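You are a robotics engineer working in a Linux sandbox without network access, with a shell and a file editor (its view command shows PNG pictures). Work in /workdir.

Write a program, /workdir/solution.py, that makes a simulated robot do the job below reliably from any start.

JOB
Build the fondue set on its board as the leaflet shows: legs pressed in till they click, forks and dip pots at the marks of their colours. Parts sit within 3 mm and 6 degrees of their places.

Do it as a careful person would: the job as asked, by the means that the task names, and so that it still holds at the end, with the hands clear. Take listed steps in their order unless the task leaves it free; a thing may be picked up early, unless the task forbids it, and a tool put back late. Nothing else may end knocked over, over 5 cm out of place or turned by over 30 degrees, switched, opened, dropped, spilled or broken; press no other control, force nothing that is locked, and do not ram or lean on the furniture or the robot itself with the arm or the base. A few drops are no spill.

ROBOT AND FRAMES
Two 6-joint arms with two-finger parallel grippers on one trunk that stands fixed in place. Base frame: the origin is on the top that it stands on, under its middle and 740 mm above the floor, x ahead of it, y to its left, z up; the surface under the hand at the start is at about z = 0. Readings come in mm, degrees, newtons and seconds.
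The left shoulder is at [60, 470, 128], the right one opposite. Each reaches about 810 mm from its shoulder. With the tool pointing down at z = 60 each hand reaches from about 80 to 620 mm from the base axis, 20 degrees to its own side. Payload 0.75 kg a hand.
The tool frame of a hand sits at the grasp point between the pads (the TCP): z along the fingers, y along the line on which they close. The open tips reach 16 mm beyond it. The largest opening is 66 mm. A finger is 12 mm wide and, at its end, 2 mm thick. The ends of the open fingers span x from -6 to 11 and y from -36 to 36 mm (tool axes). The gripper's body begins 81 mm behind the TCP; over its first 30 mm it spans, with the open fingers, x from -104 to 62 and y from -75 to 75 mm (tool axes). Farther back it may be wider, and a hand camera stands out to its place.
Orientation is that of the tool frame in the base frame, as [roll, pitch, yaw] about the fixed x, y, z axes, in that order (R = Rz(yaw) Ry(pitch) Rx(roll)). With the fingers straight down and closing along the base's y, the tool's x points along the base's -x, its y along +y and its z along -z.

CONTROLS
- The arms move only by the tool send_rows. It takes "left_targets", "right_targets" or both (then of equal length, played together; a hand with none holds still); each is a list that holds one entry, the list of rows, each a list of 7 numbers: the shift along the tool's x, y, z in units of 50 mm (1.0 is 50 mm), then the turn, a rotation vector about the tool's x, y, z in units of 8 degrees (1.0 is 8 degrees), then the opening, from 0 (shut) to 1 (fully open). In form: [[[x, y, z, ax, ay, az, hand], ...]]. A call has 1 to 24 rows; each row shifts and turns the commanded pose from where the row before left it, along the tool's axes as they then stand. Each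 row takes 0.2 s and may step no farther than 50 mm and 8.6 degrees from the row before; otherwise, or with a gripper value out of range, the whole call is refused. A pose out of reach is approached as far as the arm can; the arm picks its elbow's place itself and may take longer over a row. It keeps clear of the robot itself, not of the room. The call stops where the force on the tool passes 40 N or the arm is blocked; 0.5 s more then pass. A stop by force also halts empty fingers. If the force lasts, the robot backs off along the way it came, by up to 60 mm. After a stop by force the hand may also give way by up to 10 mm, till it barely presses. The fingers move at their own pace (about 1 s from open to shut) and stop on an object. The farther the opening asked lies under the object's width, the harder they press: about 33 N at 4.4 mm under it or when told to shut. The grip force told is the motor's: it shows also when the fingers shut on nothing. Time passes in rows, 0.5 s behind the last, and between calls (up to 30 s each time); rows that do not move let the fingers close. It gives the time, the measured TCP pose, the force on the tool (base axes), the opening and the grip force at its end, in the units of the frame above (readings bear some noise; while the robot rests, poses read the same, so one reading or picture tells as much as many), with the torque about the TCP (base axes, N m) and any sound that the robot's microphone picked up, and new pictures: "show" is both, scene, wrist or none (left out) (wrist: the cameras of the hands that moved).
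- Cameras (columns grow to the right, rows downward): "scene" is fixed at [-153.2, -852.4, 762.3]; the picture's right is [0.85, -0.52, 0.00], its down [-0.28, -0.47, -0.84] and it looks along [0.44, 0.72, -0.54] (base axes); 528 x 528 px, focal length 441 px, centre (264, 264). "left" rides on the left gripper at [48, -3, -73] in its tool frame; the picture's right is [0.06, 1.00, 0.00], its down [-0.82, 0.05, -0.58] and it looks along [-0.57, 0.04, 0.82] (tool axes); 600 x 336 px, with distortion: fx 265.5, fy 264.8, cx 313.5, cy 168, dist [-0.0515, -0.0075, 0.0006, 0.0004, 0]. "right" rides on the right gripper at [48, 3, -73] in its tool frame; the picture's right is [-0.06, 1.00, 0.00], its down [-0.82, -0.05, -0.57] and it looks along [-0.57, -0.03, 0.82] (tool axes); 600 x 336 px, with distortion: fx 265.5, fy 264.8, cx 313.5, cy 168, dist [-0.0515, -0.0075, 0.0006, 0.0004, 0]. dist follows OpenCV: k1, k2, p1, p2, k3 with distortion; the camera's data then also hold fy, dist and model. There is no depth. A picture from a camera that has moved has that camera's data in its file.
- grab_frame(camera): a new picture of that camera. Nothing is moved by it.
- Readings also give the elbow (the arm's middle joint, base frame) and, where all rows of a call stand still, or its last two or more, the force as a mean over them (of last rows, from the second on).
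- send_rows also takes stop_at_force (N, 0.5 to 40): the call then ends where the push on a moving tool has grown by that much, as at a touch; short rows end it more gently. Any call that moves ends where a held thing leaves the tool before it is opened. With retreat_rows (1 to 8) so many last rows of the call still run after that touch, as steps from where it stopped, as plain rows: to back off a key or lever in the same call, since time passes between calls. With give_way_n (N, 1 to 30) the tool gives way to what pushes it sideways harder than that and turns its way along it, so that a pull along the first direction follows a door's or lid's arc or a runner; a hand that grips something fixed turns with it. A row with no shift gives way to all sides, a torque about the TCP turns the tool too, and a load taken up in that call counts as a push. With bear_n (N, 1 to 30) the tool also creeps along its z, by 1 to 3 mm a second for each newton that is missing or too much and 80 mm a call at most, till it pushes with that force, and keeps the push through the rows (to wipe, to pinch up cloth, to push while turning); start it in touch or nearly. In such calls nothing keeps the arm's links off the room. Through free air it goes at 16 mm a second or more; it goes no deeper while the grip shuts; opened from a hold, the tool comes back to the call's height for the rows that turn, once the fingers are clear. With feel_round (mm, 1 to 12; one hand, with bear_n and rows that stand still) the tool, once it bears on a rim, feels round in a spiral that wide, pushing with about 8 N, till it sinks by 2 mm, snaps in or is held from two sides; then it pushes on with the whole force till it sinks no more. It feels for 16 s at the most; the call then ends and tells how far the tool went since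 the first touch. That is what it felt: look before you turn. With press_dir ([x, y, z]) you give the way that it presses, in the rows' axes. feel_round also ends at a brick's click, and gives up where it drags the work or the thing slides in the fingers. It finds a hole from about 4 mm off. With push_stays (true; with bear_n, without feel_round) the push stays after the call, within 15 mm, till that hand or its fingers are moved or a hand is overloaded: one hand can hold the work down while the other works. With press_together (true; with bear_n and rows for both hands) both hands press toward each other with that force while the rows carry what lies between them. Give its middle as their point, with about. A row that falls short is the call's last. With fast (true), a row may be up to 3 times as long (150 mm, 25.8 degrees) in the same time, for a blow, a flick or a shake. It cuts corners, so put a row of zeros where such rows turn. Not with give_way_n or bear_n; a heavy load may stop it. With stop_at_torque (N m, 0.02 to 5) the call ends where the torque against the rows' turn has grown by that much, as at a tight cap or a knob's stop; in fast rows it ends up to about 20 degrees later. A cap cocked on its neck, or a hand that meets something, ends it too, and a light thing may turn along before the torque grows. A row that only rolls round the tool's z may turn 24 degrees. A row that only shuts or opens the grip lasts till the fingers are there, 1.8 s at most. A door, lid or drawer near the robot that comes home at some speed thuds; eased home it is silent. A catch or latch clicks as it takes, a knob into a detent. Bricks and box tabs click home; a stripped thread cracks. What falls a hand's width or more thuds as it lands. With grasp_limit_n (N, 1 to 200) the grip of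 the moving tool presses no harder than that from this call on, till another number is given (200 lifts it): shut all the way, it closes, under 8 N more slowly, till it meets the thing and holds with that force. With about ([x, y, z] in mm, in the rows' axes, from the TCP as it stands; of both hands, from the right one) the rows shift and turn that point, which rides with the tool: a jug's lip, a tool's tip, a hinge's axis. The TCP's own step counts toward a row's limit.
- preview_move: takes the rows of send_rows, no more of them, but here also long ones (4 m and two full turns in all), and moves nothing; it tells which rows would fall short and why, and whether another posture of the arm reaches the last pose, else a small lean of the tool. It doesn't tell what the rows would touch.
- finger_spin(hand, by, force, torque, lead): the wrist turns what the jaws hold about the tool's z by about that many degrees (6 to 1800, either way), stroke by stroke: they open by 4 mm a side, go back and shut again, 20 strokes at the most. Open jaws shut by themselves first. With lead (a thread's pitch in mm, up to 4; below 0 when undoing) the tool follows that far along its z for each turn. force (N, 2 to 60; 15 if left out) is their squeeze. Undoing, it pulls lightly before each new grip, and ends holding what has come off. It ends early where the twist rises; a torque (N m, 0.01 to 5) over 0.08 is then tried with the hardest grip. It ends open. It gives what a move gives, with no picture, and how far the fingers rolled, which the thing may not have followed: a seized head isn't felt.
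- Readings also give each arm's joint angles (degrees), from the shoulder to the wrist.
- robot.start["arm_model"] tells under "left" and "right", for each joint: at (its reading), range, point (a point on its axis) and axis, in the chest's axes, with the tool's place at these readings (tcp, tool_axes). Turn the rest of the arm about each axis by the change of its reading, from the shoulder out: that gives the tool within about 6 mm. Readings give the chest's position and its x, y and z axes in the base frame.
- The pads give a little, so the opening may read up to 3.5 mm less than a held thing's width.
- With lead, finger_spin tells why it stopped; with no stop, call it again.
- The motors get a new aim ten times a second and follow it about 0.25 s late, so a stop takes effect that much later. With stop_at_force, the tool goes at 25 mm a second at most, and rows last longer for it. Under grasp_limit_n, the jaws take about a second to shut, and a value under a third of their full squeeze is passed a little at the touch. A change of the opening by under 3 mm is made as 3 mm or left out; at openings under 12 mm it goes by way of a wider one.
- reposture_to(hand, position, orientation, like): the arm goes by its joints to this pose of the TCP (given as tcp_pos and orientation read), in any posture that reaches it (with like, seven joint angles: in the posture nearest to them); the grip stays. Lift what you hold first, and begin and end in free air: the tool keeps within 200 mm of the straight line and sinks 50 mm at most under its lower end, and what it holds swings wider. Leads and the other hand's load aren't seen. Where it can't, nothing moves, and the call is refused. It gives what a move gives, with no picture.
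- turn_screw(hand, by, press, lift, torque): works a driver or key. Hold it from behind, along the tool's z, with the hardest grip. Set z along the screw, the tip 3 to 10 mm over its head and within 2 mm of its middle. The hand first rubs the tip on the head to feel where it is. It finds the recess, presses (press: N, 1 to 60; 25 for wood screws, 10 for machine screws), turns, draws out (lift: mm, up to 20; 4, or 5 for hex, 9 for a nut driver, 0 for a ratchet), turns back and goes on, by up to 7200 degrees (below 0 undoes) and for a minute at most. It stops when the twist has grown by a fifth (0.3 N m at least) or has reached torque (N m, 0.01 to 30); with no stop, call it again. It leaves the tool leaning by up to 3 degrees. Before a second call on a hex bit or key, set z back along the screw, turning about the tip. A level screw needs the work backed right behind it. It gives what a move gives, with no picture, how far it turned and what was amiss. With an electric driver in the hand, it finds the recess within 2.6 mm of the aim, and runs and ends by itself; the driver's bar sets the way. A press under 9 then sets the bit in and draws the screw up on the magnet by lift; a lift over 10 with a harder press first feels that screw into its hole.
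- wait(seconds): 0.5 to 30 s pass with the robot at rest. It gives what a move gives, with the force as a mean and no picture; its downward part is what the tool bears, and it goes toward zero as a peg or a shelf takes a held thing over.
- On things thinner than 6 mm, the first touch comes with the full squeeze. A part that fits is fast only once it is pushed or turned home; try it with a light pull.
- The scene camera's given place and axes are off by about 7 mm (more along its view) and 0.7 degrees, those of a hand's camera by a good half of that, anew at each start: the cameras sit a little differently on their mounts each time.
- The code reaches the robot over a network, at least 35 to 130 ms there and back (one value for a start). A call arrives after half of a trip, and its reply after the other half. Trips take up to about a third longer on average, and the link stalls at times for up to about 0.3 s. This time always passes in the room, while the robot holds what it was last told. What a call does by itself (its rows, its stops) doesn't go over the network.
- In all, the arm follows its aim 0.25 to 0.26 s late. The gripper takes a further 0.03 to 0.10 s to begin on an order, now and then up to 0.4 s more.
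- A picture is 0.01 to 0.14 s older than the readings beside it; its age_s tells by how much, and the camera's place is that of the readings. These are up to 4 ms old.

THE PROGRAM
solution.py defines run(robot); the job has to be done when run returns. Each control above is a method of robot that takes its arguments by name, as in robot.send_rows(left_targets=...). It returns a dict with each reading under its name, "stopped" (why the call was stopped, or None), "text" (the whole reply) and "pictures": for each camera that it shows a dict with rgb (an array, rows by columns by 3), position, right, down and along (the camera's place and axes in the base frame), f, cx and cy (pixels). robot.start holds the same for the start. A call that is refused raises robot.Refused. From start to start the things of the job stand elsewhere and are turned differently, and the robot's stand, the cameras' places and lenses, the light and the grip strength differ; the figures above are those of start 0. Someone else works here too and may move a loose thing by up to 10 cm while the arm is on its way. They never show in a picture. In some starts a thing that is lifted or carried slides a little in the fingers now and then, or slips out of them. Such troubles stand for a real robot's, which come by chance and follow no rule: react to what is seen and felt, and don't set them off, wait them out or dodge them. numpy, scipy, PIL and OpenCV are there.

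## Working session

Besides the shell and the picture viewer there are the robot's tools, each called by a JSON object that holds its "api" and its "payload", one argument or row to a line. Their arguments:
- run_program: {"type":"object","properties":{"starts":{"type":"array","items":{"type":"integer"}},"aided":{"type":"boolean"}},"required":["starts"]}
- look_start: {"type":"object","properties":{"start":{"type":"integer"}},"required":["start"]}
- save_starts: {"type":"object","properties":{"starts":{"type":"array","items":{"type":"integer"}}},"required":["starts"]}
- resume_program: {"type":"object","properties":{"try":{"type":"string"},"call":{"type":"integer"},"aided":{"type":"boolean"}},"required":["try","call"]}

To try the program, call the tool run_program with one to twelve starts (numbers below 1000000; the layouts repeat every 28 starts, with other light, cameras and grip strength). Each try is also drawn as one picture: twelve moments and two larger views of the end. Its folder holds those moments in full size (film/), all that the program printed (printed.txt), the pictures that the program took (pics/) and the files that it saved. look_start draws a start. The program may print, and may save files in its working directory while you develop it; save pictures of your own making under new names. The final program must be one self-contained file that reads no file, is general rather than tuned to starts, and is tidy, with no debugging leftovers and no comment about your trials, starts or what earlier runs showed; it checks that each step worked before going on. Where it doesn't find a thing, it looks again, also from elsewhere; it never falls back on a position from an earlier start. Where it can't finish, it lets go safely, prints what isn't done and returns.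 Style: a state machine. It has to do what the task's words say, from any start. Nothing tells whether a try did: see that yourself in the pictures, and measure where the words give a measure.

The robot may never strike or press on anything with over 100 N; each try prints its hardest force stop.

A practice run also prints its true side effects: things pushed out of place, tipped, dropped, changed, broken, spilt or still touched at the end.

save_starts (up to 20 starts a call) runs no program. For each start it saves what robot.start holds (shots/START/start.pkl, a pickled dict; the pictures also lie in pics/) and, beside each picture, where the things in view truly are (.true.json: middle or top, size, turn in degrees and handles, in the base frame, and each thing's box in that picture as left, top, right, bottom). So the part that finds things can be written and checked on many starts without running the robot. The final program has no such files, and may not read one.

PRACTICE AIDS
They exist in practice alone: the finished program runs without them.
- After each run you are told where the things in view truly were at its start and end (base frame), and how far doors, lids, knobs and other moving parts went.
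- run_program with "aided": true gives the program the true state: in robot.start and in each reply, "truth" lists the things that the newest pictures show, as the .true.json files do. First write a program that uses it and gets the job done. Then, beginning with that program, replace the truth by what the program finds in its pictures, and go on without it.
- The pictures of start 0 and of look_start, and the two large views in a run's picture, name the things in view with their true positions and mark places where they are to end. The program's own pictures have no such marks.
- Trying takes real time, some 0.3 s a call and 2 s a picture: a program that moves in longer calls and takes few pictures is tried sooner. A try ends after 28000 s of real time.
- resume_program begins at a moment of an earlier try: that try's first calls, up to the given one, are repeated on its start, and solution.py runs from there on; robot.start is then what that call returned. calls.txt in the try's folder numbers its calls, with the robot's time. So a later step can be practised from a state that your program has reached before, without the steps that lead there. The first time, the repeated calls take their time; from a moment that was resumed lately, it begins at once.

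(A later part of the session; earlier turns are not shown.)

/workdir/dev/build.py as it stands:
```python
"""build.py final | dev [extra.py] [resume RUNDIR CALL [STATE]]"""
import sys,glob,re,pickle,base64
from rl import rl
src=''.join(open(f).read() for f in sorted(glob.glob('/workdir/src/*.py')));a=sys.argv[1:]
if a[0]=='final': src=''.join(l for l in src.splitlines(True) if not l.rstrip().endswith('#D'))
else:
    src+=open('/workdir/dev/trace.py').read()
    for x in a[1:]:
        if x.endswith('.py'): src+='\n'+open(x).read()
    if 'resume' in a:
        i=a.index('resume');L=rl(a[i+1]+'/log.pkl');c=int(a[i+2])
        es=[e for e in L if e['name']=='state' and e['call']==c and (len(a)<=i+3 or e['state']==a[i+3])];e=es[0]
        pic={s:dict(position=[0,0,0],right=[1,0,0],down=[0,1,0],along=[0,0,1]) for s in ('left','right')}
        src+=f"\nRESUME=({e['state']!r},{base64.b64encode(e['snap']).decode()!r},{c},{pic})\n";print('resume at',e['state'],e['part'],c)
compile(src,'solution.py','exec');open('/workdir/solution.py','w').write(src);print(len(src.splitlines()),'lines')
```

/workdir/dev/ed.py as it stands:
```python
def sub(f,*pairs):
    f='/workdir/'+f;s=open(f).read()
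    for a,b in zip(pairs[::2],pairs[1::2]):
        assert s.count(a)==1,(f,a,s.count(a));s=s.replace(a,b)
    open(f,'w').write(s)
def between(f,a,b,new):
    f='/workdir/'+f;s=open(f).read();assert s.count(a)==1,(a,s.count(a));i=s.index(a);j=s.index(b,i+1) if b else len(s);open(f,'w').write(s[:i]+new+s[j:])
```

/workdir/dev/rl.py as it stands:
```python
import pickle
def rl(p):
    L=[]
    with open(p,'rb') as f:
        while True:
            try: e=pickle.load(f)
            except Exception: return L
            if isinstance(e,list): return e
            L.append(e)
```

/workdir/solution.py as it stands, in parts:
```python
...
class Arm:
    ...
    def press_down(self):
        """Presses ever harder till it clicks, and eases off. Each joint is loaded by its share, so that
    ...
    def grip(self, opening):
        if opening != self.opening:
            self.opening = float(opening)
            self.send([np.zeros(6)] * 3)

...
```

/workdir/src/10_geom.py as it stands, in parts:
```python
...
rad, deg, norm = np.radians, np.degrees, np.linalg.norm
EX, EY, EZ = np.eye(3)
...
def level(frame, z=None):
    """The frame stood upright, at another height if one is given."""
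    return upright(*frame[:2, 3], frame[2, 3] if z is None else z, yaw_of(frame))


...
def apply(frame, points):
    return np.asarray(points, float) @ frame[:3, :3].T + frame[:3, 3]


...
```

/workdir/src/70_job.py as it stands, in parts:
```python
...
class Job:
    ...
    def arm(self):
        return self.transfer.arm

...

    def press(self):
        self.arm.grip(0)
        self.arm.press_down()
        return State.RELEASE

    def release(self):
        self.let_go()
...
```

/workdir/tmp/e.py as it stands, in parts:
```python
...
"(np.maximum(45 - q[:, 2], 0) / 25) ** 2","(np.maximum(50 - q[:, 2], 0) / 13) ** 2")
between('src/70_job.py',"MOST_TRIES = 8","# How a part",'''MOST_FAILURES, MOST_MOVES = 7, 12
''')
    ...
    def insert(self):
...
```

```bash
cd /workdir && grep -n "LEG_PIN\|LEG =" -A4 src/30_models.py | head -60; grep -n "def finger_points" -B2 -A22 src/*.py; for r in runs/037_* runs/027_* runs/031_* runs/024_*; do awk '/graspmiss/{match($0,/miss=\[[^]]*\]/); gm=substr($0,RSTART+5,RLENGTH-5)} /===== PRESS/{n=0} / push /{n++; last=$0; if(n==1){match($0,/gap=.*/); g=substr($0,RSTART+4)}} /===== RELEASE/{if(n){match(last,/astray=\[[^]]*\]/); split(substr(last,RSTART+8,RLENGTH-9),a," "); printf "g%s dz%s | ", g, a[3]}; n=0}' $r/trace.txt | tr -s ' '; echo; done
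```

```text
180:LEG = Kind([flanks(6.3, 21, 6.3, 72, "dark"), rim(7.6, 11, "dark", -1), rim(7.8, 81, "dark", 1),
181-            rim(7.8, 81, "bright", -1), flanks(2.9, 84, 1.6, 87)],
182-           [post(8, 11, 81), post(3.5, 0, 87)], [Sign(np.linspace(18 * EZ, 76 * EZ, 8), "black")],
183-           (0, 62), 6, 12.6, 32, (10, 20, 0, 30, 36), 11, shows_from=11, hangs=11)
184-# A leg slides through the fingers before it clicks, so it is pressed on its collar, astride its pin.
185:LEG_PIN = replace(LEG, pinch=(0, 83), depth=15.5, width=5.6, opening=9, leans=(10, 20, 30), sink=0, hangs=0)
186-RING = Kind([rim(76.8, 6, "dark", 1), rim(76.8, 0.3, "dark", -1), rim(45.4, 6, "dark", -1, True),
187-             rim(45.2, 1, "dark", 1, True),
188-             *(edge for at in SOCKETS for edge in carried([rim(3.4, 6)], upright(*at)))], [post(77, 0, 6)],
189-            [Sign(circles(6, 54, 70), "black"), Sign(circles(6, 87, count=14), "black", False),
--
258:        is_leg = self.kind in (LEG, LEG_PIN)
259-        self.placed = self.clicked or self.sits_at(frame, 4 if is_leg else min(2.1 + 0.3 * self.failures, 2.8))
260-        self.frame = self.seat if self.placed else frame
261-        if is_leg:
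262:            self.kind, self.placed = LEG_PIN if self.placed else LEG, self.clicked
263-
264-
265-def parts_in_order():
266-    return [Part("burner", BURNER, upright(0, 0, RECESS_FLOOR)),
src/30_models.py-65-
src/30_models.py-66-
src/30_models.py:67:def finger_points(gap):
src/30_models.py-68-    """Points on the two fingers, from sections given as z, least x, greatest x and thickness."""
src/30_models.py-69-    sections = np.array([(18, -5, 9, 2.5), (-38, -15, 21, 21), (-45, -17, 26, 29), (-81, -24, 26, 42)])
src/30_models.py-70-    depths = np.r_[np.linspace(18, -38, 8), -45, -57, -69]
src/30_models.py-71-    least, most, thick = (np.interp(-depths, -sections[:, 0], sections[:, k]) for k in (1, 2, 3))
src/30_models.py-72-    return [np.array([(x, side * (gap / 2 + y), z) for z, a, b, c in zip(depths, least, most, thick)
src/30_models.py-73-                      for x in (a, (a + b) / 2, b) for y in (0, c)]) for side in (-1, 1)]
src/30_models.py-74-
src/30_models.py-75-
src/30_models.py-76-def finger_hulls(gap):
src/30_models.py-77-    """What the camera sees of the fingers, as convex pieces."""
src/30_models.py-78-    tip = [(x, y, 17.5) for x in (-4, 7.5) for y in (0.6, 1.5)] + [(-17, 2.5, -58), (20.5, 20, -39), (-10, 20, -39)]
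src/30_models.py-79-    root = [(-17, 2.5, -58), (21, 8, -41), (21.5, 31, -41), (19, 35, -44), (5, 42, -64)]
src/30_models.py-80-    return [(np.array(hull) + gap / 2 * EY) * (1, side, 1) for hull in (tip, root) for side in (-1, 1)]
src/30_models.py-81-
src/30_models.py-82-
src/30_models.py-83-def finger_edges(gap):
src/30_models.py-84-    lines = [((-3.9, 1.2, 15), (-13.5, 1.2, -38), -EY), ((8.6, 0.9, 14), (18, 15.7, -25), EY + EZ),
src/30_models.py-85-             ((6.5, 0.3, 16.6), (-1.7, 1.1, 18.8), EZ - EY)]
src/30_models.py-86-    return [border((start + gap / 2 * EY) * mirror, (end + gap / 2 * EY) * mirror, out * mirror, "dark")
src/30_models.py-87-            for start, end, out in lines for mirror in ((1, -1, 1), (1, 1, 1))]
src/30_models.py-88-
src/30_models.py-89-
g4.60 dz-1.11 | g4.60 dz-1.19 | g4.60 dz-1.41 | 
g5.00 dz-1.1 | g4.70 dz-0.91 | g4.70 dz-1. | 
g4.50 dz-1.2 | g4.50 dz-1.42 | g4.50 dz-1.09 | 
g4.70 dz-1.49 | g4.70 dz-1.3 | g4.70 dz-1.3 | 
g5.00 dz-1.1 | g4.60 dz-0.92 | g4.60 dz-1.23 | 
g5.10 dz-2.14 | g4.80 dz-1.32 | g5.10 dz-1.11 | 
g4.60 dz-2.41 | g4.90 dz-1.22 | g4.60 dz-1.28 | 
g4.60 dz-1.4 | g4.90 dz-0.99 | g0.00 dz-3.69 | g4.90 dz-2.97 | 
g4.60 dz-3.4 | g4.60 dz-1.41 | g4.60 dz-1.41 | 
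g4.60 dz-1.36 | g5.00 dz-1.78 | g4.60 dz-1.42 | 
g4.60 dz-1.39 | g4.90 dz-1.6 | g4.60 dz-1.19 | 
g5.10 dz-1.33 | g5.10 dz-1.39 | g4.80 dz-1.46 | 
g4.90 dz-1.33 | g4.90 dz-1.2 | g4.90 dz-1.16 | 
g5.00 dz-1.29 | g5.00 dz-1. | g4.60 dz-2.71 | 
g5.10 dz-0.99 | g4.60 dz-1.2 | g5.10 dz-1.61 | 
g4.60 dz-1.66 | g5.00 dz-1.34 | g5.00 dz-0.93 | 
g4.60 dz-0.98 | g5.10 dz-2.2 | g5.10 dz-2. | 
g5.10 dz-0.81 | g4.70 dz-1.55 | g4.70 dz-2.46 | 
g4.80 dz-1.87 | g5.00 dz-0.87 | g5.00 dz-1.11 | 
g0.00 dz-3.89 | g4.90 dz-2.15 | g4.70 dz-1.1 | g4.70 dz-1.08 | 
g4.70 dz-1.51 | g4.90 dz-2.5 | g4.50 dz-1.92 | 
g5.00 dz-1.51 | g4.60 dz-1.12 | g5.00 dz-1.62 | 
g4.90 dz-1.8 | g4.90 dz-1.72 | g4.90 dz-1.32 | 
g5.10 dz-2.42 | g4.60 dz-1.04 | g4.60 dz-1.04 | 
g4.60 dz-0.46 | g4.60 dz-1.14 | g5.00 dz-1.39 | 
g4.70 dz-1.5 | g4.70 dz-1.13 | g4.70 dz-1.3 | 
g4.70 dz-1.31 | g4.70 dz-1.2 | g4.70 dz-0.8 | 
```

```bash
cd /workdir && cat > tmp/e2.py <<'E'
import sys;sys.path.insert(0,'/workdir/dev')
from ed import sub
sub('src/70_job.py',
'''    def press(self):
        self.arm.grip(0)
        self.arm.press_down()
''','''    def press(self):
        """Presses a leg home, provided that the fingers have shut on its pin."""
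        self.arm.grip(0)
        if self.arm.gap > self.part.kind.width / 2:
            self.arm.press_down()
''')
E
python3 tmp/e2.py && python3 dev/build.py final && python3 -m py_compile solution.py && cp solution.py tmp/final_v2.py && diff tmp/final_v1.py solution.py | grep -c '^[<>]'; awk 'length>120' solution.py | wc -l; grep -n "trace\|#D\|open(" solution.py | head
```

```text
1851 lines
33
0
246:    def trace(self, eye):
309:    traces = [edge.trace(apply(inverse(frame), view.eye[:3, 3])) for edge in edges]
310:    points, along, out = (np.vstack([trace[k] for trace in traces]) for k in range(3))
313:    mix = np.repeat([CONTRASTS.get(edge.contrast, (0, 0, 0)) for edge in edges], [len(t[0]) for t in traces], 0)
```

{"api": "run_program", "payload": {
  "starts": [216,217,218,219,220,221,222,223]
}}

```text
start 216: the program ran to its end; ended at 1099 s after 673 calls; force stops 0; side effects: none; picture: runs/038_start216/film.png
truly, at the start (base frame, mm): red fondue fork middle [319.0, 447.0, 106.0], turned -112.0 degrees; yellow fondue fork middle [377.0, 473.0, 106.0], turned -117.0 degrees; green fondue fork middle [367.0, 434.0, 106.0], turned -115.0 degrees; blue fondue fork middle [281.0, 499.0, 106.0], turned -106.0 degrees; white fondue fork middle [271.0, 460.0, 106.0], turned -113.0 degrees; purple fondue fork middle [329.0, 486.0, 106.0], turned -114.0 degrees; trivet ring middle [240.0, 257.0, 21.0], turned -82.0 degrees; spirit burner middle [466.0, 233.0, 18.0], turned -103.0 degrees; brass snuffer middle [479.0, 354.0, 12.0], turned 86.0 degrees; fondue pot middle [233.0, -494.0, 32.0], turned 26.0 degrees; fondue pot lid middle [601.0, -382.0, 20.0], turned -92.0 degrees; green dip pot middle [429.0, -365.0, 19.0],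 turned 42.0 degrees; yellow dip pot middle [139.0, -282.0, 19.0], turned -66.0 degrees; blue dip pot middle [309.0, -319.0, 19.0], turned -111.0 degrees; burner stand leg middle [249.0, 420.0, 53.0], turned -106.0 degrees; burner stand leg middle [307.0, 405.0, 53.0], turned -106.0 degrees
truly, at the end (base frame, mm): red fondue fork middle [270.0, 125.0, 109.0], turned -172.0 degrees; yellow fondue fork middle [320.0, 124.0, 109.0], turned 170.0 degrees; green fondue fork middle [371.0, 125.0, 109.0], turned 111.0 degrees; blue fondue fork middle [271.0, 85.0, 109.0], turned -143.0 degrees; white fondue fork middle [321.0, 85.0, 109.0], turned 127.0 degrees; purple fondue fork middle [371.0, 85.0, 109.0], turned -69.0 degrees; trivet ring middle [320.0, -50.0, 96.0], turned -90.0 degrees; spirit burner middle [320.0, -50.0, 29.0], turned -108.0 degrees; brass snuffer middle [321.0, -51.0, 52.0], turned 14.0 degrees; fondue pot middle [349.0, -50.0, 124.0], turned -91.0 degrees; fondue pot lid middle [321.0, -51.0, 168.0], turned -46.0 degrees; green dip pot middle [252.0, -205.0, 30.0], turned 28.0 degrees; yellow dip pot middle [320.0, -204.0, 30.0], turned -110.0 degrees; blue dip pot middle [389.0, -205.0, 30.0], turned -105.0 degrees; burner stand leg middle [287.0, 7.0, 56.0], turned -140.0 degrees; burner stand leg middle [287.0, -107.0, 56.0], turned 104.0 degrees

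start 217: the program ran to its end; ended at 1414 s after 899 calls; force stops 0; side effects: none; picture: runs/038_start217/film.png
truly, at the start (base frame, mm): red fondue fork middle [372.0, 311.0, 106.0], turned -72.0 degrees; yellow fondue fork middle [408.0, 364.0, 106.0], turned -72.0 degrees; green fondue fork middle [420.0, 326.0, 106.0], turned -72.0 degrees; blue fondue fork middle [312.0, 334.0, 106.0], turned -72.0 degrees; white fondue fork middle [325.0, 296.0, 106.0], turned -72.0 degrees; purple fondue fork middle [360.0, 349.0, 106.0], turned -72.0 degrees; trivet ring middle [250.0, 109.0, 21.0], turned -102.0 degrees; spirit burner middle [525.0, 124.0, 18.0], turned -171.0 degrees; brass snuffer middle [385.0, 121.0, 12.0], turned -87.0 degrees; fondue pot middle [165.0, -649.0, 32.0], turned 165.0 degrees; fondue pot lid middle [626.0, -585.0, 20.0], turned -26.0 degrees; green dip pot middle [416.0, -541.0, 19.0], turned 102.0 degrees; yellow dip pot middle [223.0, -484.0, 19.0], turned -66.0 degrees; blue dip pot middle [321.0, -468.0, 19.0], turned -75.0 degrees; burner stand leg middle [328.0, 251.0, 53.0], turned -72.0 degrees; burner stand leg middle [386.0, 269.0, 53.0], turned -72.0 degrees
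truly, at the end (base frame, mm): red fondue fork middle [270.0, -26.0, 109.0], turned -120.0 degrees; yellow fondue fork middle [321.0, -25.0, 109.0], turned -120.0 degrees; green fondue fork middle [371.0, -25.0, 109.0], turned 133.0 degrees; blue fondue fork middle [270.0, -65.0, 109.0], turned -120.0 degrees; white fondue fork middle [320.0, -65.0, 109.0], turned 165.0 degrees; purple fondue fork middle [371.0, -64.0, 109.0], turned -60.0 degrees; trivet ring middle [320.0, -199.0, 96.0], turned -90.0 degrees; spirit burner middle [320.0, -199.0, 29.0], turned 103.0 degrees; brass snuffer middle [320.0, -198.0, 52.0], turned -116.0 degrees; fondue pot middle [350.0, -199.0, 124.0], turned -90.0 degrees; fondue pot lid middle [321.0, -200.0, 168.0], turned 19.0 degrees; green dip pot middle [253.0, -355.0, 30.0], turned 143.0 degrees; yellow dip pot middle [321.0, -355.0, 30.0], turned -17.0 degrees; blue dip pot middle [387.0, -354.0, 30.0], turned -1.0 degrees; burner stand leg middle [287.0, -143.0, 56.0], turned 132.0 degrees; burner stand leg middle [287.0, -257.0, 56.0], turned 133.0 degrees
Trouble with the snuffer: not where it was.

start 218: the program ran to its end; ended at 1232 s after 727 calls; force stops 0; side effects: none; picture: runs/038_start218/film.png
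truly, at the start (base frame, mm): red fondue fork middle [259.0, 638.0, 106.0], turned -77.0 degrees; yellow fondue fork middle [299.0, 688.0, 106.0], turned -77.0 degrees; green fondue fork middle [308.0, 649.0, 106.0], turned -77.0 degrees; blue fondue fork middle [201.0, 665.0, 106.0], turned -77.0 degrees; white fondue fork middle [210.0, 626.0, 106.0], turned -77.0 degrees; purple fondue fork middle [250.0, 677.0, 106.0], turned -77.0 degrees; trivet ring middle [250.0, 457.0, 21.0], turned -93.0 degrees; spirit burner middle [430.0, 466.0, 18.0], turned 129.0 degrees; brass snuffer middle [539.0, 490.0, 12.0], turned -124.0 degrees; fondue pot middle [167.0, -256.0, 32.0], turned 176.0 degrees; fondue pot lid middle [578.0, -185.0, 20.0], turned 131.0 degrees; green dip pot middle [419.0, -107.0, 19.0], turned -74.0 degrees; yellow dip pot middle [176.0, -102.0, 19.0], turned 142.0 degrees; blue dip pot middle [297.0, -126.0, 19.0], turned -69.0 degrees; burner stand leg middle [210.0, 581.0, 53.0], turned -77.0 degrees; burner stand leg middle [269.0, 595.0, 53.0], turned -77.0 degrees
truly, at the end (base frame, mm): red fondue fork middle [271.0, 324.0, 109.0], turned 150.0 degrees; yellow fondue fork middle [320.0, 324.0, 109.0], turned 150.0 degrees; green fondue fork middle [371.0, 324.0, 109.0], turned 120.0 degrees; blue fondue fork middle [271.0, 285.0, 109.0], turned -179.0 degrees; white fondue fork middle [321.0, 285.0, 109.0], turned 135.0 degrees; purple fondue fork middle [371.0, 285.0, 109.0], turned -30.0 degrees; trivet ring middle [319.0, 150.0, 96.0], turned 150.0 degrees; fondue pot middle [348.0, 149.0, 124.0], turned -91.0 degrees; fondue pot lid middle [321.0, 149.0, 168.0], turned -136.0 degrees; green dip pot middle [253.0, -5.0, 30.0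], turned -112.0 degrees; yellow dip pot middle [320.0, -6.0, 30.0], turned 114.0 degrees; blue dip pot middle [388.0, -5.0, 30.0], turned -70.0 degrees; burner stand leg middle [287.0, 93.0, 56.0], turned 120.0 degrees; fork drying rack middle [259.0, 640.0, 64.0], turned -77.0 degrees; ring rest middle [250.0, 457.0, 9.0], turned -93.0 degrees; fondue board middle [320.0, 150.0, 66.0], turned -90.0 degrees
Trouble with the burner: not where it was.

start 219: the program ran to its end; ended at 1055 s after 666 calls; force stops 0; side effects: none; picture: runs/038_start219/film.png
truly, at the start (base frame, mm): red fondue fork middle [322.0, 548.0, 106.0], turned -96.0 degrees; yellow fondue fork middle [376.0, 582.0, 106.0], turned -96.0 degrees; green fondue fork middle [371.0, 542.0, 106.0], turned -96.0 degrees; blue fondue fork middle [276.0, 593.0, 106.0], turned -96.0 degrees; white fondue fork middle [272.0, 553.0, 106.0], turned -96.0 degrees; purple fondue fork middle [326.0, 587.0, 106.0], turned -96.0 degrees; trivet ring middle [294.0, 346.0, 21.0], turned -88.0 degrees; spirit burner middle [593.0, 397.0, 18.0], turned 95.0 degrees; brass snuffer middle [520.0, 313.0, 12.0], turned -99.0 degrees; fondue pot middle [257.0, -391.0, 32.0], turned -159.0 degrees; fondue pot lid middle [625.0, -407.0, 20.0], turned -80.0 degrees; green dip pot middle [482.0, -304.0, 19.0], turned 100.0 degrees; yellow dip pot middle [147.0, -173.0, 19.0], turned -96.0 degrees; blue dip pot middle [403.0, -229.0, 19.0], turned -158.0 degrees; burner stand leg middle [257.0, 510.0, 53.0], turned -96.0 degrees; burner stand leg middle [317.0, 504.0, 53.0], turned -96.0 degrees
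truly, at the end (base frame, mm): yellow fondue fork middle [320.0, 224.0, 109.0], turned 135.0 degrees; green fondue fork middle [371.0, 225.0, 109.0], turned 120.0 degrees; blue fondue fork middle [271.0, 185.0, 109.0], turned -180.0 degrees; white fondue fork middle [321.0, 184.0, 109.0], turned 150.0 degrees; purple fondue fork middle [370.0, 185.0, 109.0], turned 151.0 degrees; trivet ring middle [319.0, 50.0, 96.0], turned 150.0 degrees; spirit burner middle [320.0, 50.0, 29.0], turned 52.0 degrees; brass snuffer middle [320.0, 50.0, 52.0], turned -128.0 degrees; fondue pot middle [349.0, 50.0, 124.0], turned -91.0 degrees; fondue pot lid middle [320.0, 50.0, 168.0], turned -34.0 degrees; green dip pot middle [252.0, -105.0, 30.0], turned 116.0 degrees; yellow dip pot middle [320.0, -104.0, 30.0], turned -128.0 degrees; blue dip pot middle [387.0, -105.0, 30.0], turned -145.0 degrees; burner stand leg middle [287.0, 107.0, 56.0], turned -140.0 degrees; burner stand leg middle [287.0, -7.0, 56.0], turned 127.0 degrees; burner stand leg middle [386.0, 50.0, 56.0], turned 169.0 degrees
Trouble with the leg 1: not seated.

start 220: the program ran to its end; ended at 1163 s after 693 calls; force stops 0; side effects: none; picture: runs/038_start220/film.png
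truly, at the start (base frame, mm): red fondue fork middle [344.0, 669.0, 106.0], turned -73.0 degrees; yellow fondue fork middle [381.0, 722.0, 106.0], turned -73.0 degrees; green fondue fork middle [392.0, 683.0, 106.0], turned -73.0 degrees; blue fondue fork middle [285.0, 693.0, 106.0], turned -73.0 degrees; white fondue fork middle [296.0, 654.0, 106.0], turned -73.0 degrees; purple fondue fork middle [333.0, 707.0, 106.0], turned -73.0 degrees; trivet ring middle [328.0, 475.0, 21.0], turned -92.0 degrees; spirit burner middle [485.0, 319.0, 18.0], turned -179.0 degrees; brass snuffer middle [462.0, 432.0, 12.0], turned -173.0 degrees; fondue pot middle [196.0, -271.0, 32.0], turned -173.0 degrees; fondue pot lid middle [568.0, -186.0, 20.0], turned 71.0 degrees; green dip pot middle [404.0, -139.0, 19.0], turned -148.0 degrees; yellow dip pot middle [111.0, -9.0, 19.0], turned 145.0 degrees; blue dip pot middle [291.0, -106.0, 19.0], turned -107.0 degrees; burner stand leg middle [300.0, 609.0, 53.0], turned -73.0 degrees; burner stand leg middle [357.0, 627.0, 53.0], turned -73.0 degrees
truly, at the end (base frame, mm): red fondue fork middle [270.0, 325.0, 109.0], turned 165.0 degrees; yellow fondue fork middle [319.0, 324.0, 109.0], turned 166.0 degrees; green fondue fork middle [370.0, 324.0, 109.0], turned 113.0 degrees; blue fondue fork middle [271.0, 284.0, 109.0], turned -164.0 degrees; white fondue fork middle [321.0, 286.0, 109.0], turned 150.0 degrees; purple fondue fork middle [370.0, 285.0, 109.0], turned 135.0 degrees; trivet ring middle [320.0, 150.0, 96.0], turned 150.0 degrees; spirit burner middle [320.0, 149.0, 29.0], turned -107.0 degrees; fondue pot middle [348.0, 151.0, 124.0], turned -88.0 degrees; fondue pot lid middle [320.0, 150.0, 168.0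], turned 145.0 degrees; green dip pot middle [253.0, -4.0, 30.0], turned -163.0 degrees; yellow dip pot middle [320.0, -4.0, 30.0], turned 41.0 degrees; blue dip pot middle [389.0, -4.0, 30.0], turned -91.0 degrees; burner stand leg middle [287.0, 93.0, 56.0], turned 125.0 degrees; ring rest middle [328.0, 475.0, 9.0], turned -92.0 degrees; fork drying rack middle [343.0, 671.0, 64.0], turned -73.0 degrees
Trouble with the leg 3: not seated.

start 221: the program ran to its end; ended at 1227 s after 747 calls; force stops 0; side effects: none; picture: runs/038_start221/film.png
truly, at the start (base frame, mm): red fondue fork middle [215.0, 665.0, 106.0], turned -118.0 degrees; yellow fondue fork middle [278.0, 676.0, 106.0], turned -118.0 degrees; green fondue fork middle [259.0, 641.0, 106.0], turned -118.0 degrees; blue fondue fork middle [190.0, 723.0, 106.0], turned -118.0 degrees; white fondue fork middle [171.0, 688.0, 106.0], turned -118.0 degrees; purple fondue fork middle [234.0, 700.0, 106.0], turned -118.0 degrees; trivet ring middle [277.0, 464.0, 21.0], turned -88.0 degrees; spirit burner middle [430.0, 476.0, 18.0], turned 43.0 degrees; brass snuffer middle [424.0, 593.0, 12.0], turned 154.0 degrees; fondue pot middle [225.0, -287.0, 32.0], turned 169.0 degrees; fondue pot lid middle [546.0, -285.0, 20.0], turned -88.0 degrees; green dip pot middle [498.0, -128.0, 19.0], turned -73.0 degrees; yellow dip pot middle [108.0, -19.0, 19.0], turned 36.0 degrees; blue dip pot middle [385.0, -123.0, 19.0], turned 0.0 degrees; burner stand leg middle [141.0, 654.0, 53.0], turned -118.0 degrees; burner stand leg middle [194.0, 626.0, 53.0], turned -118.0 degrees
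truly, at the end (base frame, mm): red fondue fork middle [271.0, 324.0, 109.0], turned 120.0 degrees; yellow fondue fork middle [320.0, 324.0, 109.0], turned 119.0 degrees; green fondue fork middle [370.0, 325.0, 109.0], turned 120.0 degrees; blue fondue fork middle [271.0, 284.0, 109.0], turned 150.0 degrees; white fondue fork middle [320.0, 284.0, 109.0], turned 135.0 degrees; purple fondue fork middle [370.0, 284.0, 109.0], turned 121.0 degrees; trivet ring middle [320.0, 149.0, 96.0], turned 150.0 degrees; fondue pot middle [349.0, 152.0, 124.0], turned -88.0 degrees; fondue pot lid middle [320.0, 151.0, 168.0], turned -115.0 degrees; green dip pot middle [253.0, -6.0, 30.0], turned -129.0 degrees; yellow dip pot middle [320.0, -4.0, 30.0], turned -39.0 degrees; blue dip pot middle [388.0, -4.0, 30.0], turned -20.0 degrees; ring rest middle [276.0, 464.0, 9.0], turned -88.0 degrees; fork drying rack middle [216.0, 667.0, 64.0], turned -118.0 degrees; fondue board middle [320.0, 150.0, 66.0], turned -90.0 degrees
Trouble with the burner: not where it was.
Stopped in LIFT: stopped in row 7 (left hand): the held thing left the tool; the commanded pose is now the measured one
Trouble with the trivet ring: stopped.
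Stopped in LIFT: stopped in row 7 (left hand): the held thing left the tool; the commanded pose is now the measured one
Trouble with the trivet ring: stopped.

start 222: the program ran to its end; ended at 1112 s after 689 calls; force stops 0; side effects: none; picture: runs/038_start222/film.png
truly, at the start (base frame, mm): red fondue fork middle [215.0, 653.0, 106.0], turned -106.0 degrees; yellow fondue fork middle [274.0, 677.0, 106.0], turned -106.0 degrees; green fondue fork middle [263.0, 639.0, 106.0], turned -106.0 degrees; blue fondue fork middle [178.0, 706.0, 106.0], turned -106.0 degrees; white fondue fork middle [167.0, 667.0, 106.0], turned -106.0 degrees; purple fondue fork middle [226.0, 692.0, 106.0], turned -106.0 degrees; trivet ring middle [324.0, 452.0, 21.0], turned -82.0 degrees; spirit burner middle [521.0, 149.0, 18.0], turned 0.0 degrees; brass snuffer middle [532.0, 473.0, 12.0], turned 83.0 degrees; fondue pot middle [290.0, -271.0, 32.0], turned -136.0 degrees; fondue pot lid middle [521.0, -322.0, 20.0], turned -68.0 degrees; green dip pot middle [540.0, -81.0, 19.0], turned 149.0 degrees; yellow dip pot middle [131.0, -97.0, 19.0], turned -90.0 degrees; blue dip pot middle [367.0, -98.0, 19.0], turned -81.0 degrees; burner stand leg middle [145.0, 628.0, 53.0], turned -106.0 degrees; burner stand leg middle [202.0, 611.0, 53.0], turned -106.0 degrees
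truly, at the end (base frame, mm): red fondue fork middle [270.0, 325.0, 109.0], turned 105.0 degrees; yellow fondue fork middle [320.0, 325.0, 109.0], turned 105.0 degrees; green fondue fork middle [370.0, 325.0, 109.0], turned 120.0 degrees; blue fondue fork middle [270.0, 286.0, 109.0], turned 152.0 degrees; white fondue fork middle [320.0, 285.0, 109.0], turned 165.0 degrees; purple fondue fork middle [370.0, 286.0, 109.0], turned 154.0 degrees; trivet ring middle [320.0, 150.0, 96.0], turned 150.0 degrees; fondue pot middle [349.0, 150.0, 124.0], turned -89.0 degrees; fondue pot lid middle [320.0, 150.0, 168.0], turned 26.0 degrees; green dip pot middle [253.0, -4.0, 30.0], turned 145.0 degrees; yellow dip pot middle [321.0, -5.0, 30.0], turned -108.0 degrees; blue dip pot middle [388.0, -4.0, 30.0], turned -48.0 degrees; burner stand leg middle [287.0, 93.0, 56.0], turned 139.0 degrees; ring rest middle [324.0, 452.0, 9.0], turned -82.0 degrees; fork drying rack middle [215.0, 655.0, 64.0], turned -106.0 degrees; fondue board middle [320.0, 150.0, 66.0], turned -90.0 degrees

start 223: the program ran to its end; ended at 1025 s after 619 calls; force stops 0; side effects: none; picture: runs/038_start223/film.png
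truly, at the start (base frame, mm): red fondue fork middle [328.0, 479.0, 106.0], turned -101.0 degrees; yellow fondue fork middle [384.0, 511.0, 106.0], turned -101.0 degrees; green fondue fork middle [378.0, 472.0, 106.0], turned -100.0 degrees; blue fondue fork middle [285.0, 526.0, 106.0], turned -102.0 degrees; white fondue fork middle [279.0, 486.0, 106.0], turned -102.0 degrees; purple fondue fork middle [334.0, 519.0, 106.0], turned -100.0 degrees; trivet ring middle [187.0, 285.0, 21.0], turned -100.0 degrees; spirit burner middle [486.0, 403.0, 18.0], turned 71.0 degrees; brass snuffer middle [533.0, 213.0, 12.0], turned -35.0 degrees; fondue pot middle [312.0, -499.0, 32.0], turned -30.0 degrees; fondue pot lid middle [557.0, -467.0, 20.0], turned -80.0 degrees; green dip pot middle [434.0, -317.0, 19.0], turned -103.0 degrees; yellow dip pot middle [121.0, -164.0, 19.0], turned 151.0 degrees; blue dip pot middle [292.0, -326.0, 19.0], turned 44.0 degrees; burner stand leg middle [263.0, 444.0, 53.0], turned -99.0 degrees; burner stand leg middle [322.0, 436.0, 53.0], turned -99.0 degrees
truly, at the end (base frame, mm): red fondue fork middle [271.0, 124.0, 109.0], turned 178.0 degrees; yellow fondue fork middle [321.0, 124.0, 109.0], turned 177.0 degrees; green fondue fork middle [371.0, 124.0, 109.0], turned 118.0 degrees; blue fondue fork middle [271.0, 85.0, 109.0], turned -139.0 degrees; white fondue fork middle [321.0, 85.0, 109.0], turned 129.0 degrees; purple fondue fork middle [371.0, 84.0, 109.0], turned -66.0 degrees; trivet ring middle [320.0, -50.0, 96.0], turned -90.0 degrees; spirit burner middle [320.0, -51.0, 29.0], turned 10.0 degrees; brass snuffer middle [320.0, -50.0, 52.0], turned -81.0 degrees; fondue pot middle [348.0, -49.0, 124.0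], turned -90.0 degrees; fondue pot lid middle [319.0, -50.0, 168.0], turned -22.0 degrees; green dip pot middle [253.0, -204.0, 30.0], turned -153.0 degrees; yellow dip pot middle [321.0, -205.0, 30.0], turned 122.0 degrees; blue dip pot middle [388.0, -205.0, 30.0], turned 70.0 degrees; burner stand leg middle [287.0, 7.0, 56.0], turned -137.0 degrees; burner stand leg middle [287.0, -107.0, 56.0], turned 106.0 degrees
```

View /workdir/runs/038_start219/film.png

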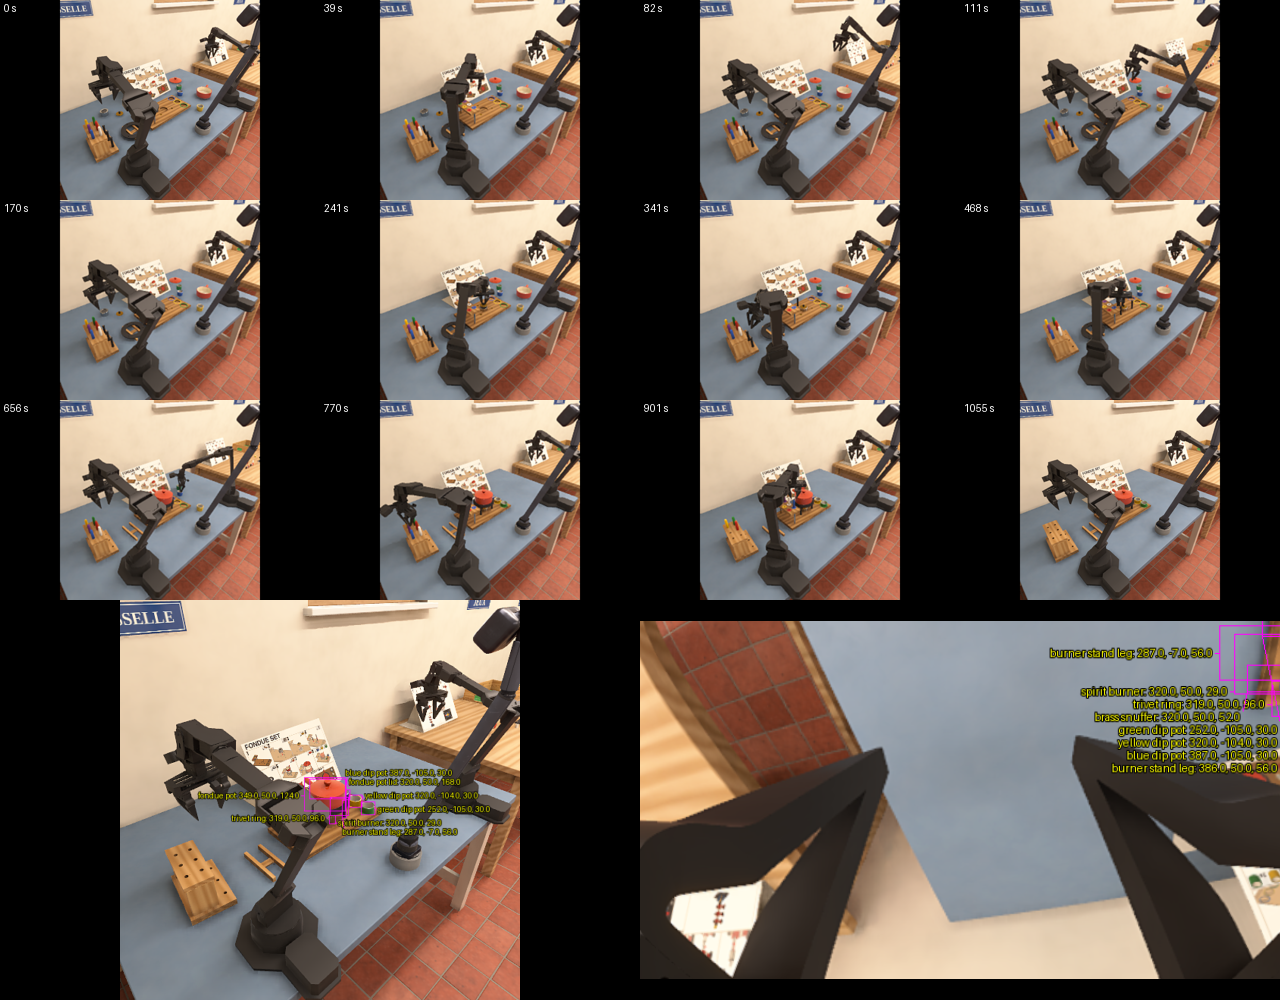

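```bash
cd /workdir; ls runs/038_start219 runs/038_start219/film; head -c 1500 runs/038_start219/calls.txt; cat tmp/qpics.py
```

```text
runs/038_start219:
calls.txt
film
film.png
pics
printed.txt
solution.py

runs/038_start219/film:
00_0s.png
01_39s.png
02_82s.png
03_111s.png
04_170s.png
05_241s.png
06_341s.png
07_468s.png
08_656s.png
09_770s.png
10_901s.png
11_1055s.png
1 0.8 s reposture_to
2 2.8 s send_rows
3 3.5 s reposture_to
4 5.5 s send_rows
5 6.2 s send_rows
6 6.2 s grab_frame
7 10.8 s send_rows
8 10.9 s grab_frame
9 13.8 s send_rows
10 13.9 s grab_frame
11 17.8 s send_rows
12 17.9 s grab_frame
13 23.7 s send_rows
14 27.4 s send_rows
15 27.5 s grab_frame
16 33.0 s send_rows
17 33.0 s grab_frame
18 36.3 s send_rows
19 36.4 s grab_frame
20 39.5 s send_rows
21 39.5 s grab_frame
22 44.1 s send_rows
23 44.1 s grab_frame
24 49.9 s send_rows
25 50.8 s send_rows
26 50.9 s grab_frame
27 57.4 s send_rows
28 62.7 s send_rows
29 63.5 s send_rows
30 64.2 s send_rows
31 64.2 s grab_frame
32 69.0 s send_rows
33 69.1 s grab_frame
34 72.0 s send_rows
35 72.0 s grab_frame
36 75.9 s send_rows
37 75.9 s grab_frame
38 82.0 s send_rows
39 86.3 s send_rows
40 86.3 s grab_frame
41 92.1 s send_rows
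42 93.4 s send_rows
43 93.5 s grab_frame
44 97.2 s send_rows
45 97.3 s grab_frame
46 100.6 s send_rows
47 100.7 s grab_frame
48 105.1 s send_rows
49 105.1 s grab_frame
50 110.8 s send_rows
51 111.8 s send_rows
52 111.8 s grab_frame
53 118.3 s send_rows
54 123.0 s send_rows
55 127.5 s send_rows
56 127.6 s grab_frame
57 130.3 s send_rows
58 130.4 s grab_frame
59 133.1 s send_rows
60 133.2 s grab_frame
61 135.9 s send_rows
62 136.0 s grab_frame
63 138.3 s send_rows
64 142.9 s send_rows
65 142.9 s grab_frame
66 145.7 s send_rows
67 145.8 s grab_frame
68 148.5 s send_rows
69 148.6 s grab_frame
70 151.3 s send_rows
71 151.4 s grab_frame
72 153.7 s send_rows
73 169.7 s rep"""qpics.py RUN a b: joint angles and tool place from the pictures of a run without a log"""
import sys,json;sys.path.insert(0,'/workdir/dev')
from lib import *
r,a,b=sys.argv[1],int(sys.argv[2]),int(sys.argv[3])
T={int(l.split()[0]):l.split()[1] for l in open(f'runs/{r}/calls.txt')}
for f in sorted(glob.glob(f'runs/{r}/pics/*.json')):
    n,side=os.path.basename(f)[:-5].split('_')[:2];n=int(n)
    if not a<=n<=b or side not in('left','right'): continue
    p=json.load(open(f));s=1 if side=='left' else -1
    eye=pose(np.subtract(p['position'],(60,470*s,128)),Rotation.from_matrix(np.column_stack([p[k] for k in('right','down','along')])).as_matrix())
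    m=pose((48,-3*s,-73),Rotation.from_matrix(np.array([[.06*s,1,0],[-.82,.05*s,-.575],[-.57,.035*s,.82]]).T).as_matrix())
    t=eye@inverse(m);print(n,T.get(n),side,deg(backward(t)).round(0),(t[:3,3]+(60,470*s,128)).round(1),'lean',round(deg(np.arccos(-t[2,2]))))
```

```bash
cd /workdir && cat > tmp/last.py <<'E'
import sys,glob,cv2,numpy as np
ims=[]
for r in sys.argv[2:]:
    F=[f for f in sorted(glob.glob(f'runs/{r}/pics/*.png'),key=lambda f:int(f.split('/')[-1].split('_')[0])) if 'scene' not in f][-3:]
    row=[]
    for f in F:
        im=cv2.resize(cv2.imread(f)[::-1,::-1],None,fx=float(sys.argv[1]),fy=float(sys.argv[1]),interpolation=cv2.INTER_AREA);cv2.putText(im,r[-8:]+' '+f.split('/')[-1],(4,14),0,.45,(0,255,255),1);row.append(im)
    ims.append(np.hstack(row))
cv2.imwrite('tmp/a.png',np.vstack(ims))
E
python3 tmp/last.py 0.8 038_start219 038_start220
```

```text
(no output)
```

View /workdir/tmp/a.png

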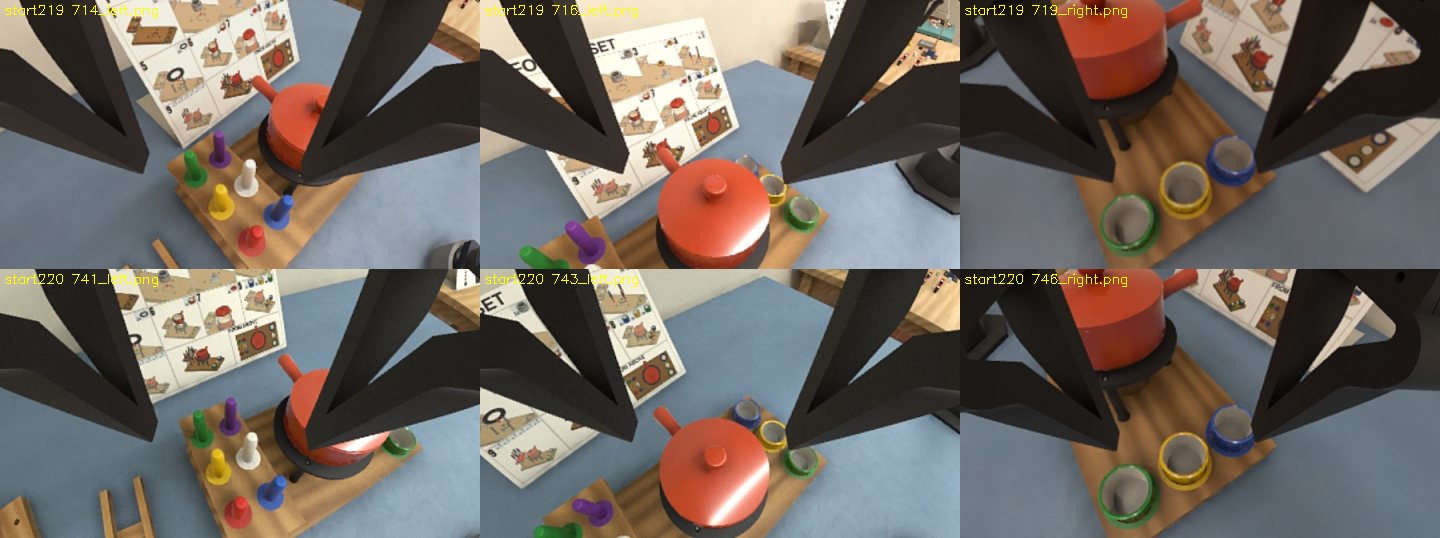

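```bash
cd /workdir && for r in 219 220; do python3 - <<E
L=[l.split() for l in open('runs/038_start$r/calls.txt')]
s=''.join({'send_rows':'s','grab_frame':'G','reposture_to':'\nR'}[l[3]] for l in L)
n=1;out=[]
for seg in s.split('\n'):
    out.append(f'{n}:{seg}');n+=len(seg)
print(' '.join(out[3:20]))
E
done
```

```text
73:RsGsGsssGsGsGssGsGsGsGsGsGsGssG 104:RsssGsGsGsGsGsGsGsGsGssG 128:RsssGsGsGsGsGssGsGsGsGsGsGsGsGsGssG 163:RssGsGsssssG 175:RsGsGsssssssssG 190:RsssGsGsGsGsGssGsGsGsGsGsGsGssGs 222:RssGsGsssssssssGs 239:RsGsGssGsGsGssGsGsGsGsGssG 265:RssGsGssssssssssG 282:RsssGsGsGsGsGssGsGsGsGsGsGsGsGsGssGs 318:RssGssGsGsGsGsGsGsGsGsGsGsGsGsGsGssGssGsG 359:RsssGsGssssGsGsGssGsGsGsGsGsGsGsGssG 395:RssGsGsssGsGsGsGsGsGsGsGssG 422:RsGsGsGsGsGsGsGsGsGsGssG 446:RsGsGsssGsGsGsGsGsGsGsGsGssGs 475:RssGsGsGsGsGssGsGsGsGsGsGsGsGsGssG 509:RsGsGssGsGsGssGsGsGsGsGsGsGsGssG
66:RssGsGsGsGsGssGsGsGsGsGssG 92:RsssGsGsGsGsGssGsGsGsGsGssG 119:RsssGsGssGsGsGssGsGsGsGsGsGsGssG 151:RssGsGssssssssssssG 170:RsssGsGsGsGsGssGsGsGsGsGsGsGsGsGssG 205:RssGsGssssssssssssG 224:RsssGsGssGsGsGssGsGsGsGsGssG 252:RssGsGsssssG 264:RsGsGsssssssssssG 281:RssGsGsssGsGsGssGsGsGssGs 306:RsGssGsGsGsGsGsGsGsGsGsGssGssGs 337:RssGssGsGsGsGsGssGsGsGsGsGsGsGssGssGs 374:RssGsGssssGsGsGssGsGsGssGss 401:RsssGsGssGsGsGsGsGsGssGs 425:RssGsGsGsGsGsGsGsGsGsGsGssG 452:RsGsGsGsGsGssGsGsGssG 473:RsGsGsGsGsGsGsGsGsGssGss
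```

```bash
cd /workdir && export OMP_NUM_THREADS=1 OPENBLAS_NUM_THREADS=1 && cat > tmp/pin.py <<'E'
import sys;sys.path.insert(0,'/workdir/dev')
from lib import *
out=[]
for r in sorted(glob.glob('runs/037_*')+glob.glob('runs/027_*')+glob.glob('runs/031_*')+glob.glob('runs/024_*')):
    L=rl(r+'/log.pkl')
    for i,e in enumerate(L):
        if e['name']=='state' and e['state']=='PRESS':
            fit=[x for x in L[:i] if x['name']=='fit'][-1]['fit']['frame']
            before=[x for x in L[:i] if x['name']=='send'][-1];after=[x for x in L[i:] if x['name']=='send'][0]
            seat=np.r_[fit[:2,3],12.5]
            def tip(x): 
                p=apply(x['tool'],17.5*EZ)-apply(fit,81*EZ)*(1,1,0)-(0,0,93.5); return p@level(x['tool'])[:3,:3]
            out.append((after['gap'],*tip(before),*tip(after),deg(np.arccos(-before['tool'][2,2])),fit[2,3]-12.5,before['gap'],before['force'][2]))
o=np.array(out);np.set_printoptions(precision=1,suppress=True,linewidth=160)
print('gap | tip before | tip after | lean fitz open fz')
print(o[o[:,0]<3]);g=o[o[:,0]>3];print(np.quantile(g,(0,.1,.5,.9,1),axis=0))
E
python3 tmp/pin.py; grep -n "def level" -A8 src/10_geom.py
```

```text
gap | tip before | tip after | lean fitz open fz
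[[ 0.  -2.7  0.1  3.2 -3.1  0.2  3.3  9.4  1.7  9.6  4.5]
 [ 0.  -2.8  0.8  3.1 -2.7  1.   2.8  9.8  0.5 10.   5.7]]
[[ 4.5 -4.2 -2.  -1.2 -4.6 -2.4 -1.2  8.7 -1.7  7.9  1.6]
 [ 4.6 -3.1 -1.  -0.4 -3.5 -1.1 -0.5  9.  -0.6  8.2  4.2]
 [ 4.7 -2.4  0.   0.8 -2.6 -0.1  0.4  9.5  0.4  9.6  5.2]
 [ 5.1 -1.6  1.3  1.7 -1.7  1.3  1.3  9.9  1.2  9.9  6.6]
 [ 5.1  0.1  3.9  2.5  0.1  3.6  2.2 10.2  2.1 10.   9.3]]
45:def level(frame, z=None):
46-    """The frame stood upright, at another height if one is given."""
47-    return upright(*frame[:2, 3], frame[2, 3] if z is None else z, yaw_of(frame))
48-
49-
50-def inverse(frame):
51-    return pose(-frame[:3, :3].T @ frame[:3, 3], frame[:3, :3].T)
52-
53-
```

```bash
cd /workdir && sed -i 's/LEG_PIN = replace(LEG, pinch=(0, 83), depth=15.5,/LEG_PIN = replace(LEG, pinch=(0, 83), depth=14,/' src/30_models.py && grep -n "depth\b" src/30_models.py src/50_plan.py src/70_job.py | cut -c1-170 && python3 dev/build.py final && python3 -m py_compile solution.py && cp solution.py tmp/final_v3.py
```

```text
src/30_models.py:144:    depth: float        # how far that point lies beyond the TCP
src/30_models.py:160:        return np.array([PAD_X, 0, self.depth])
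src/30_models.py:185:LEG_PIN = replace(LEG, pinch=(0, 83), depth=14, width=5.6, opening=9, leans=(10, 20, 30), sink=0, hangs=0)
src/30_models.py:192:LYING_RING = replace(RING, depth=16.5)      # off its rest, only the fingers' tips get beside it
1851 lines
```

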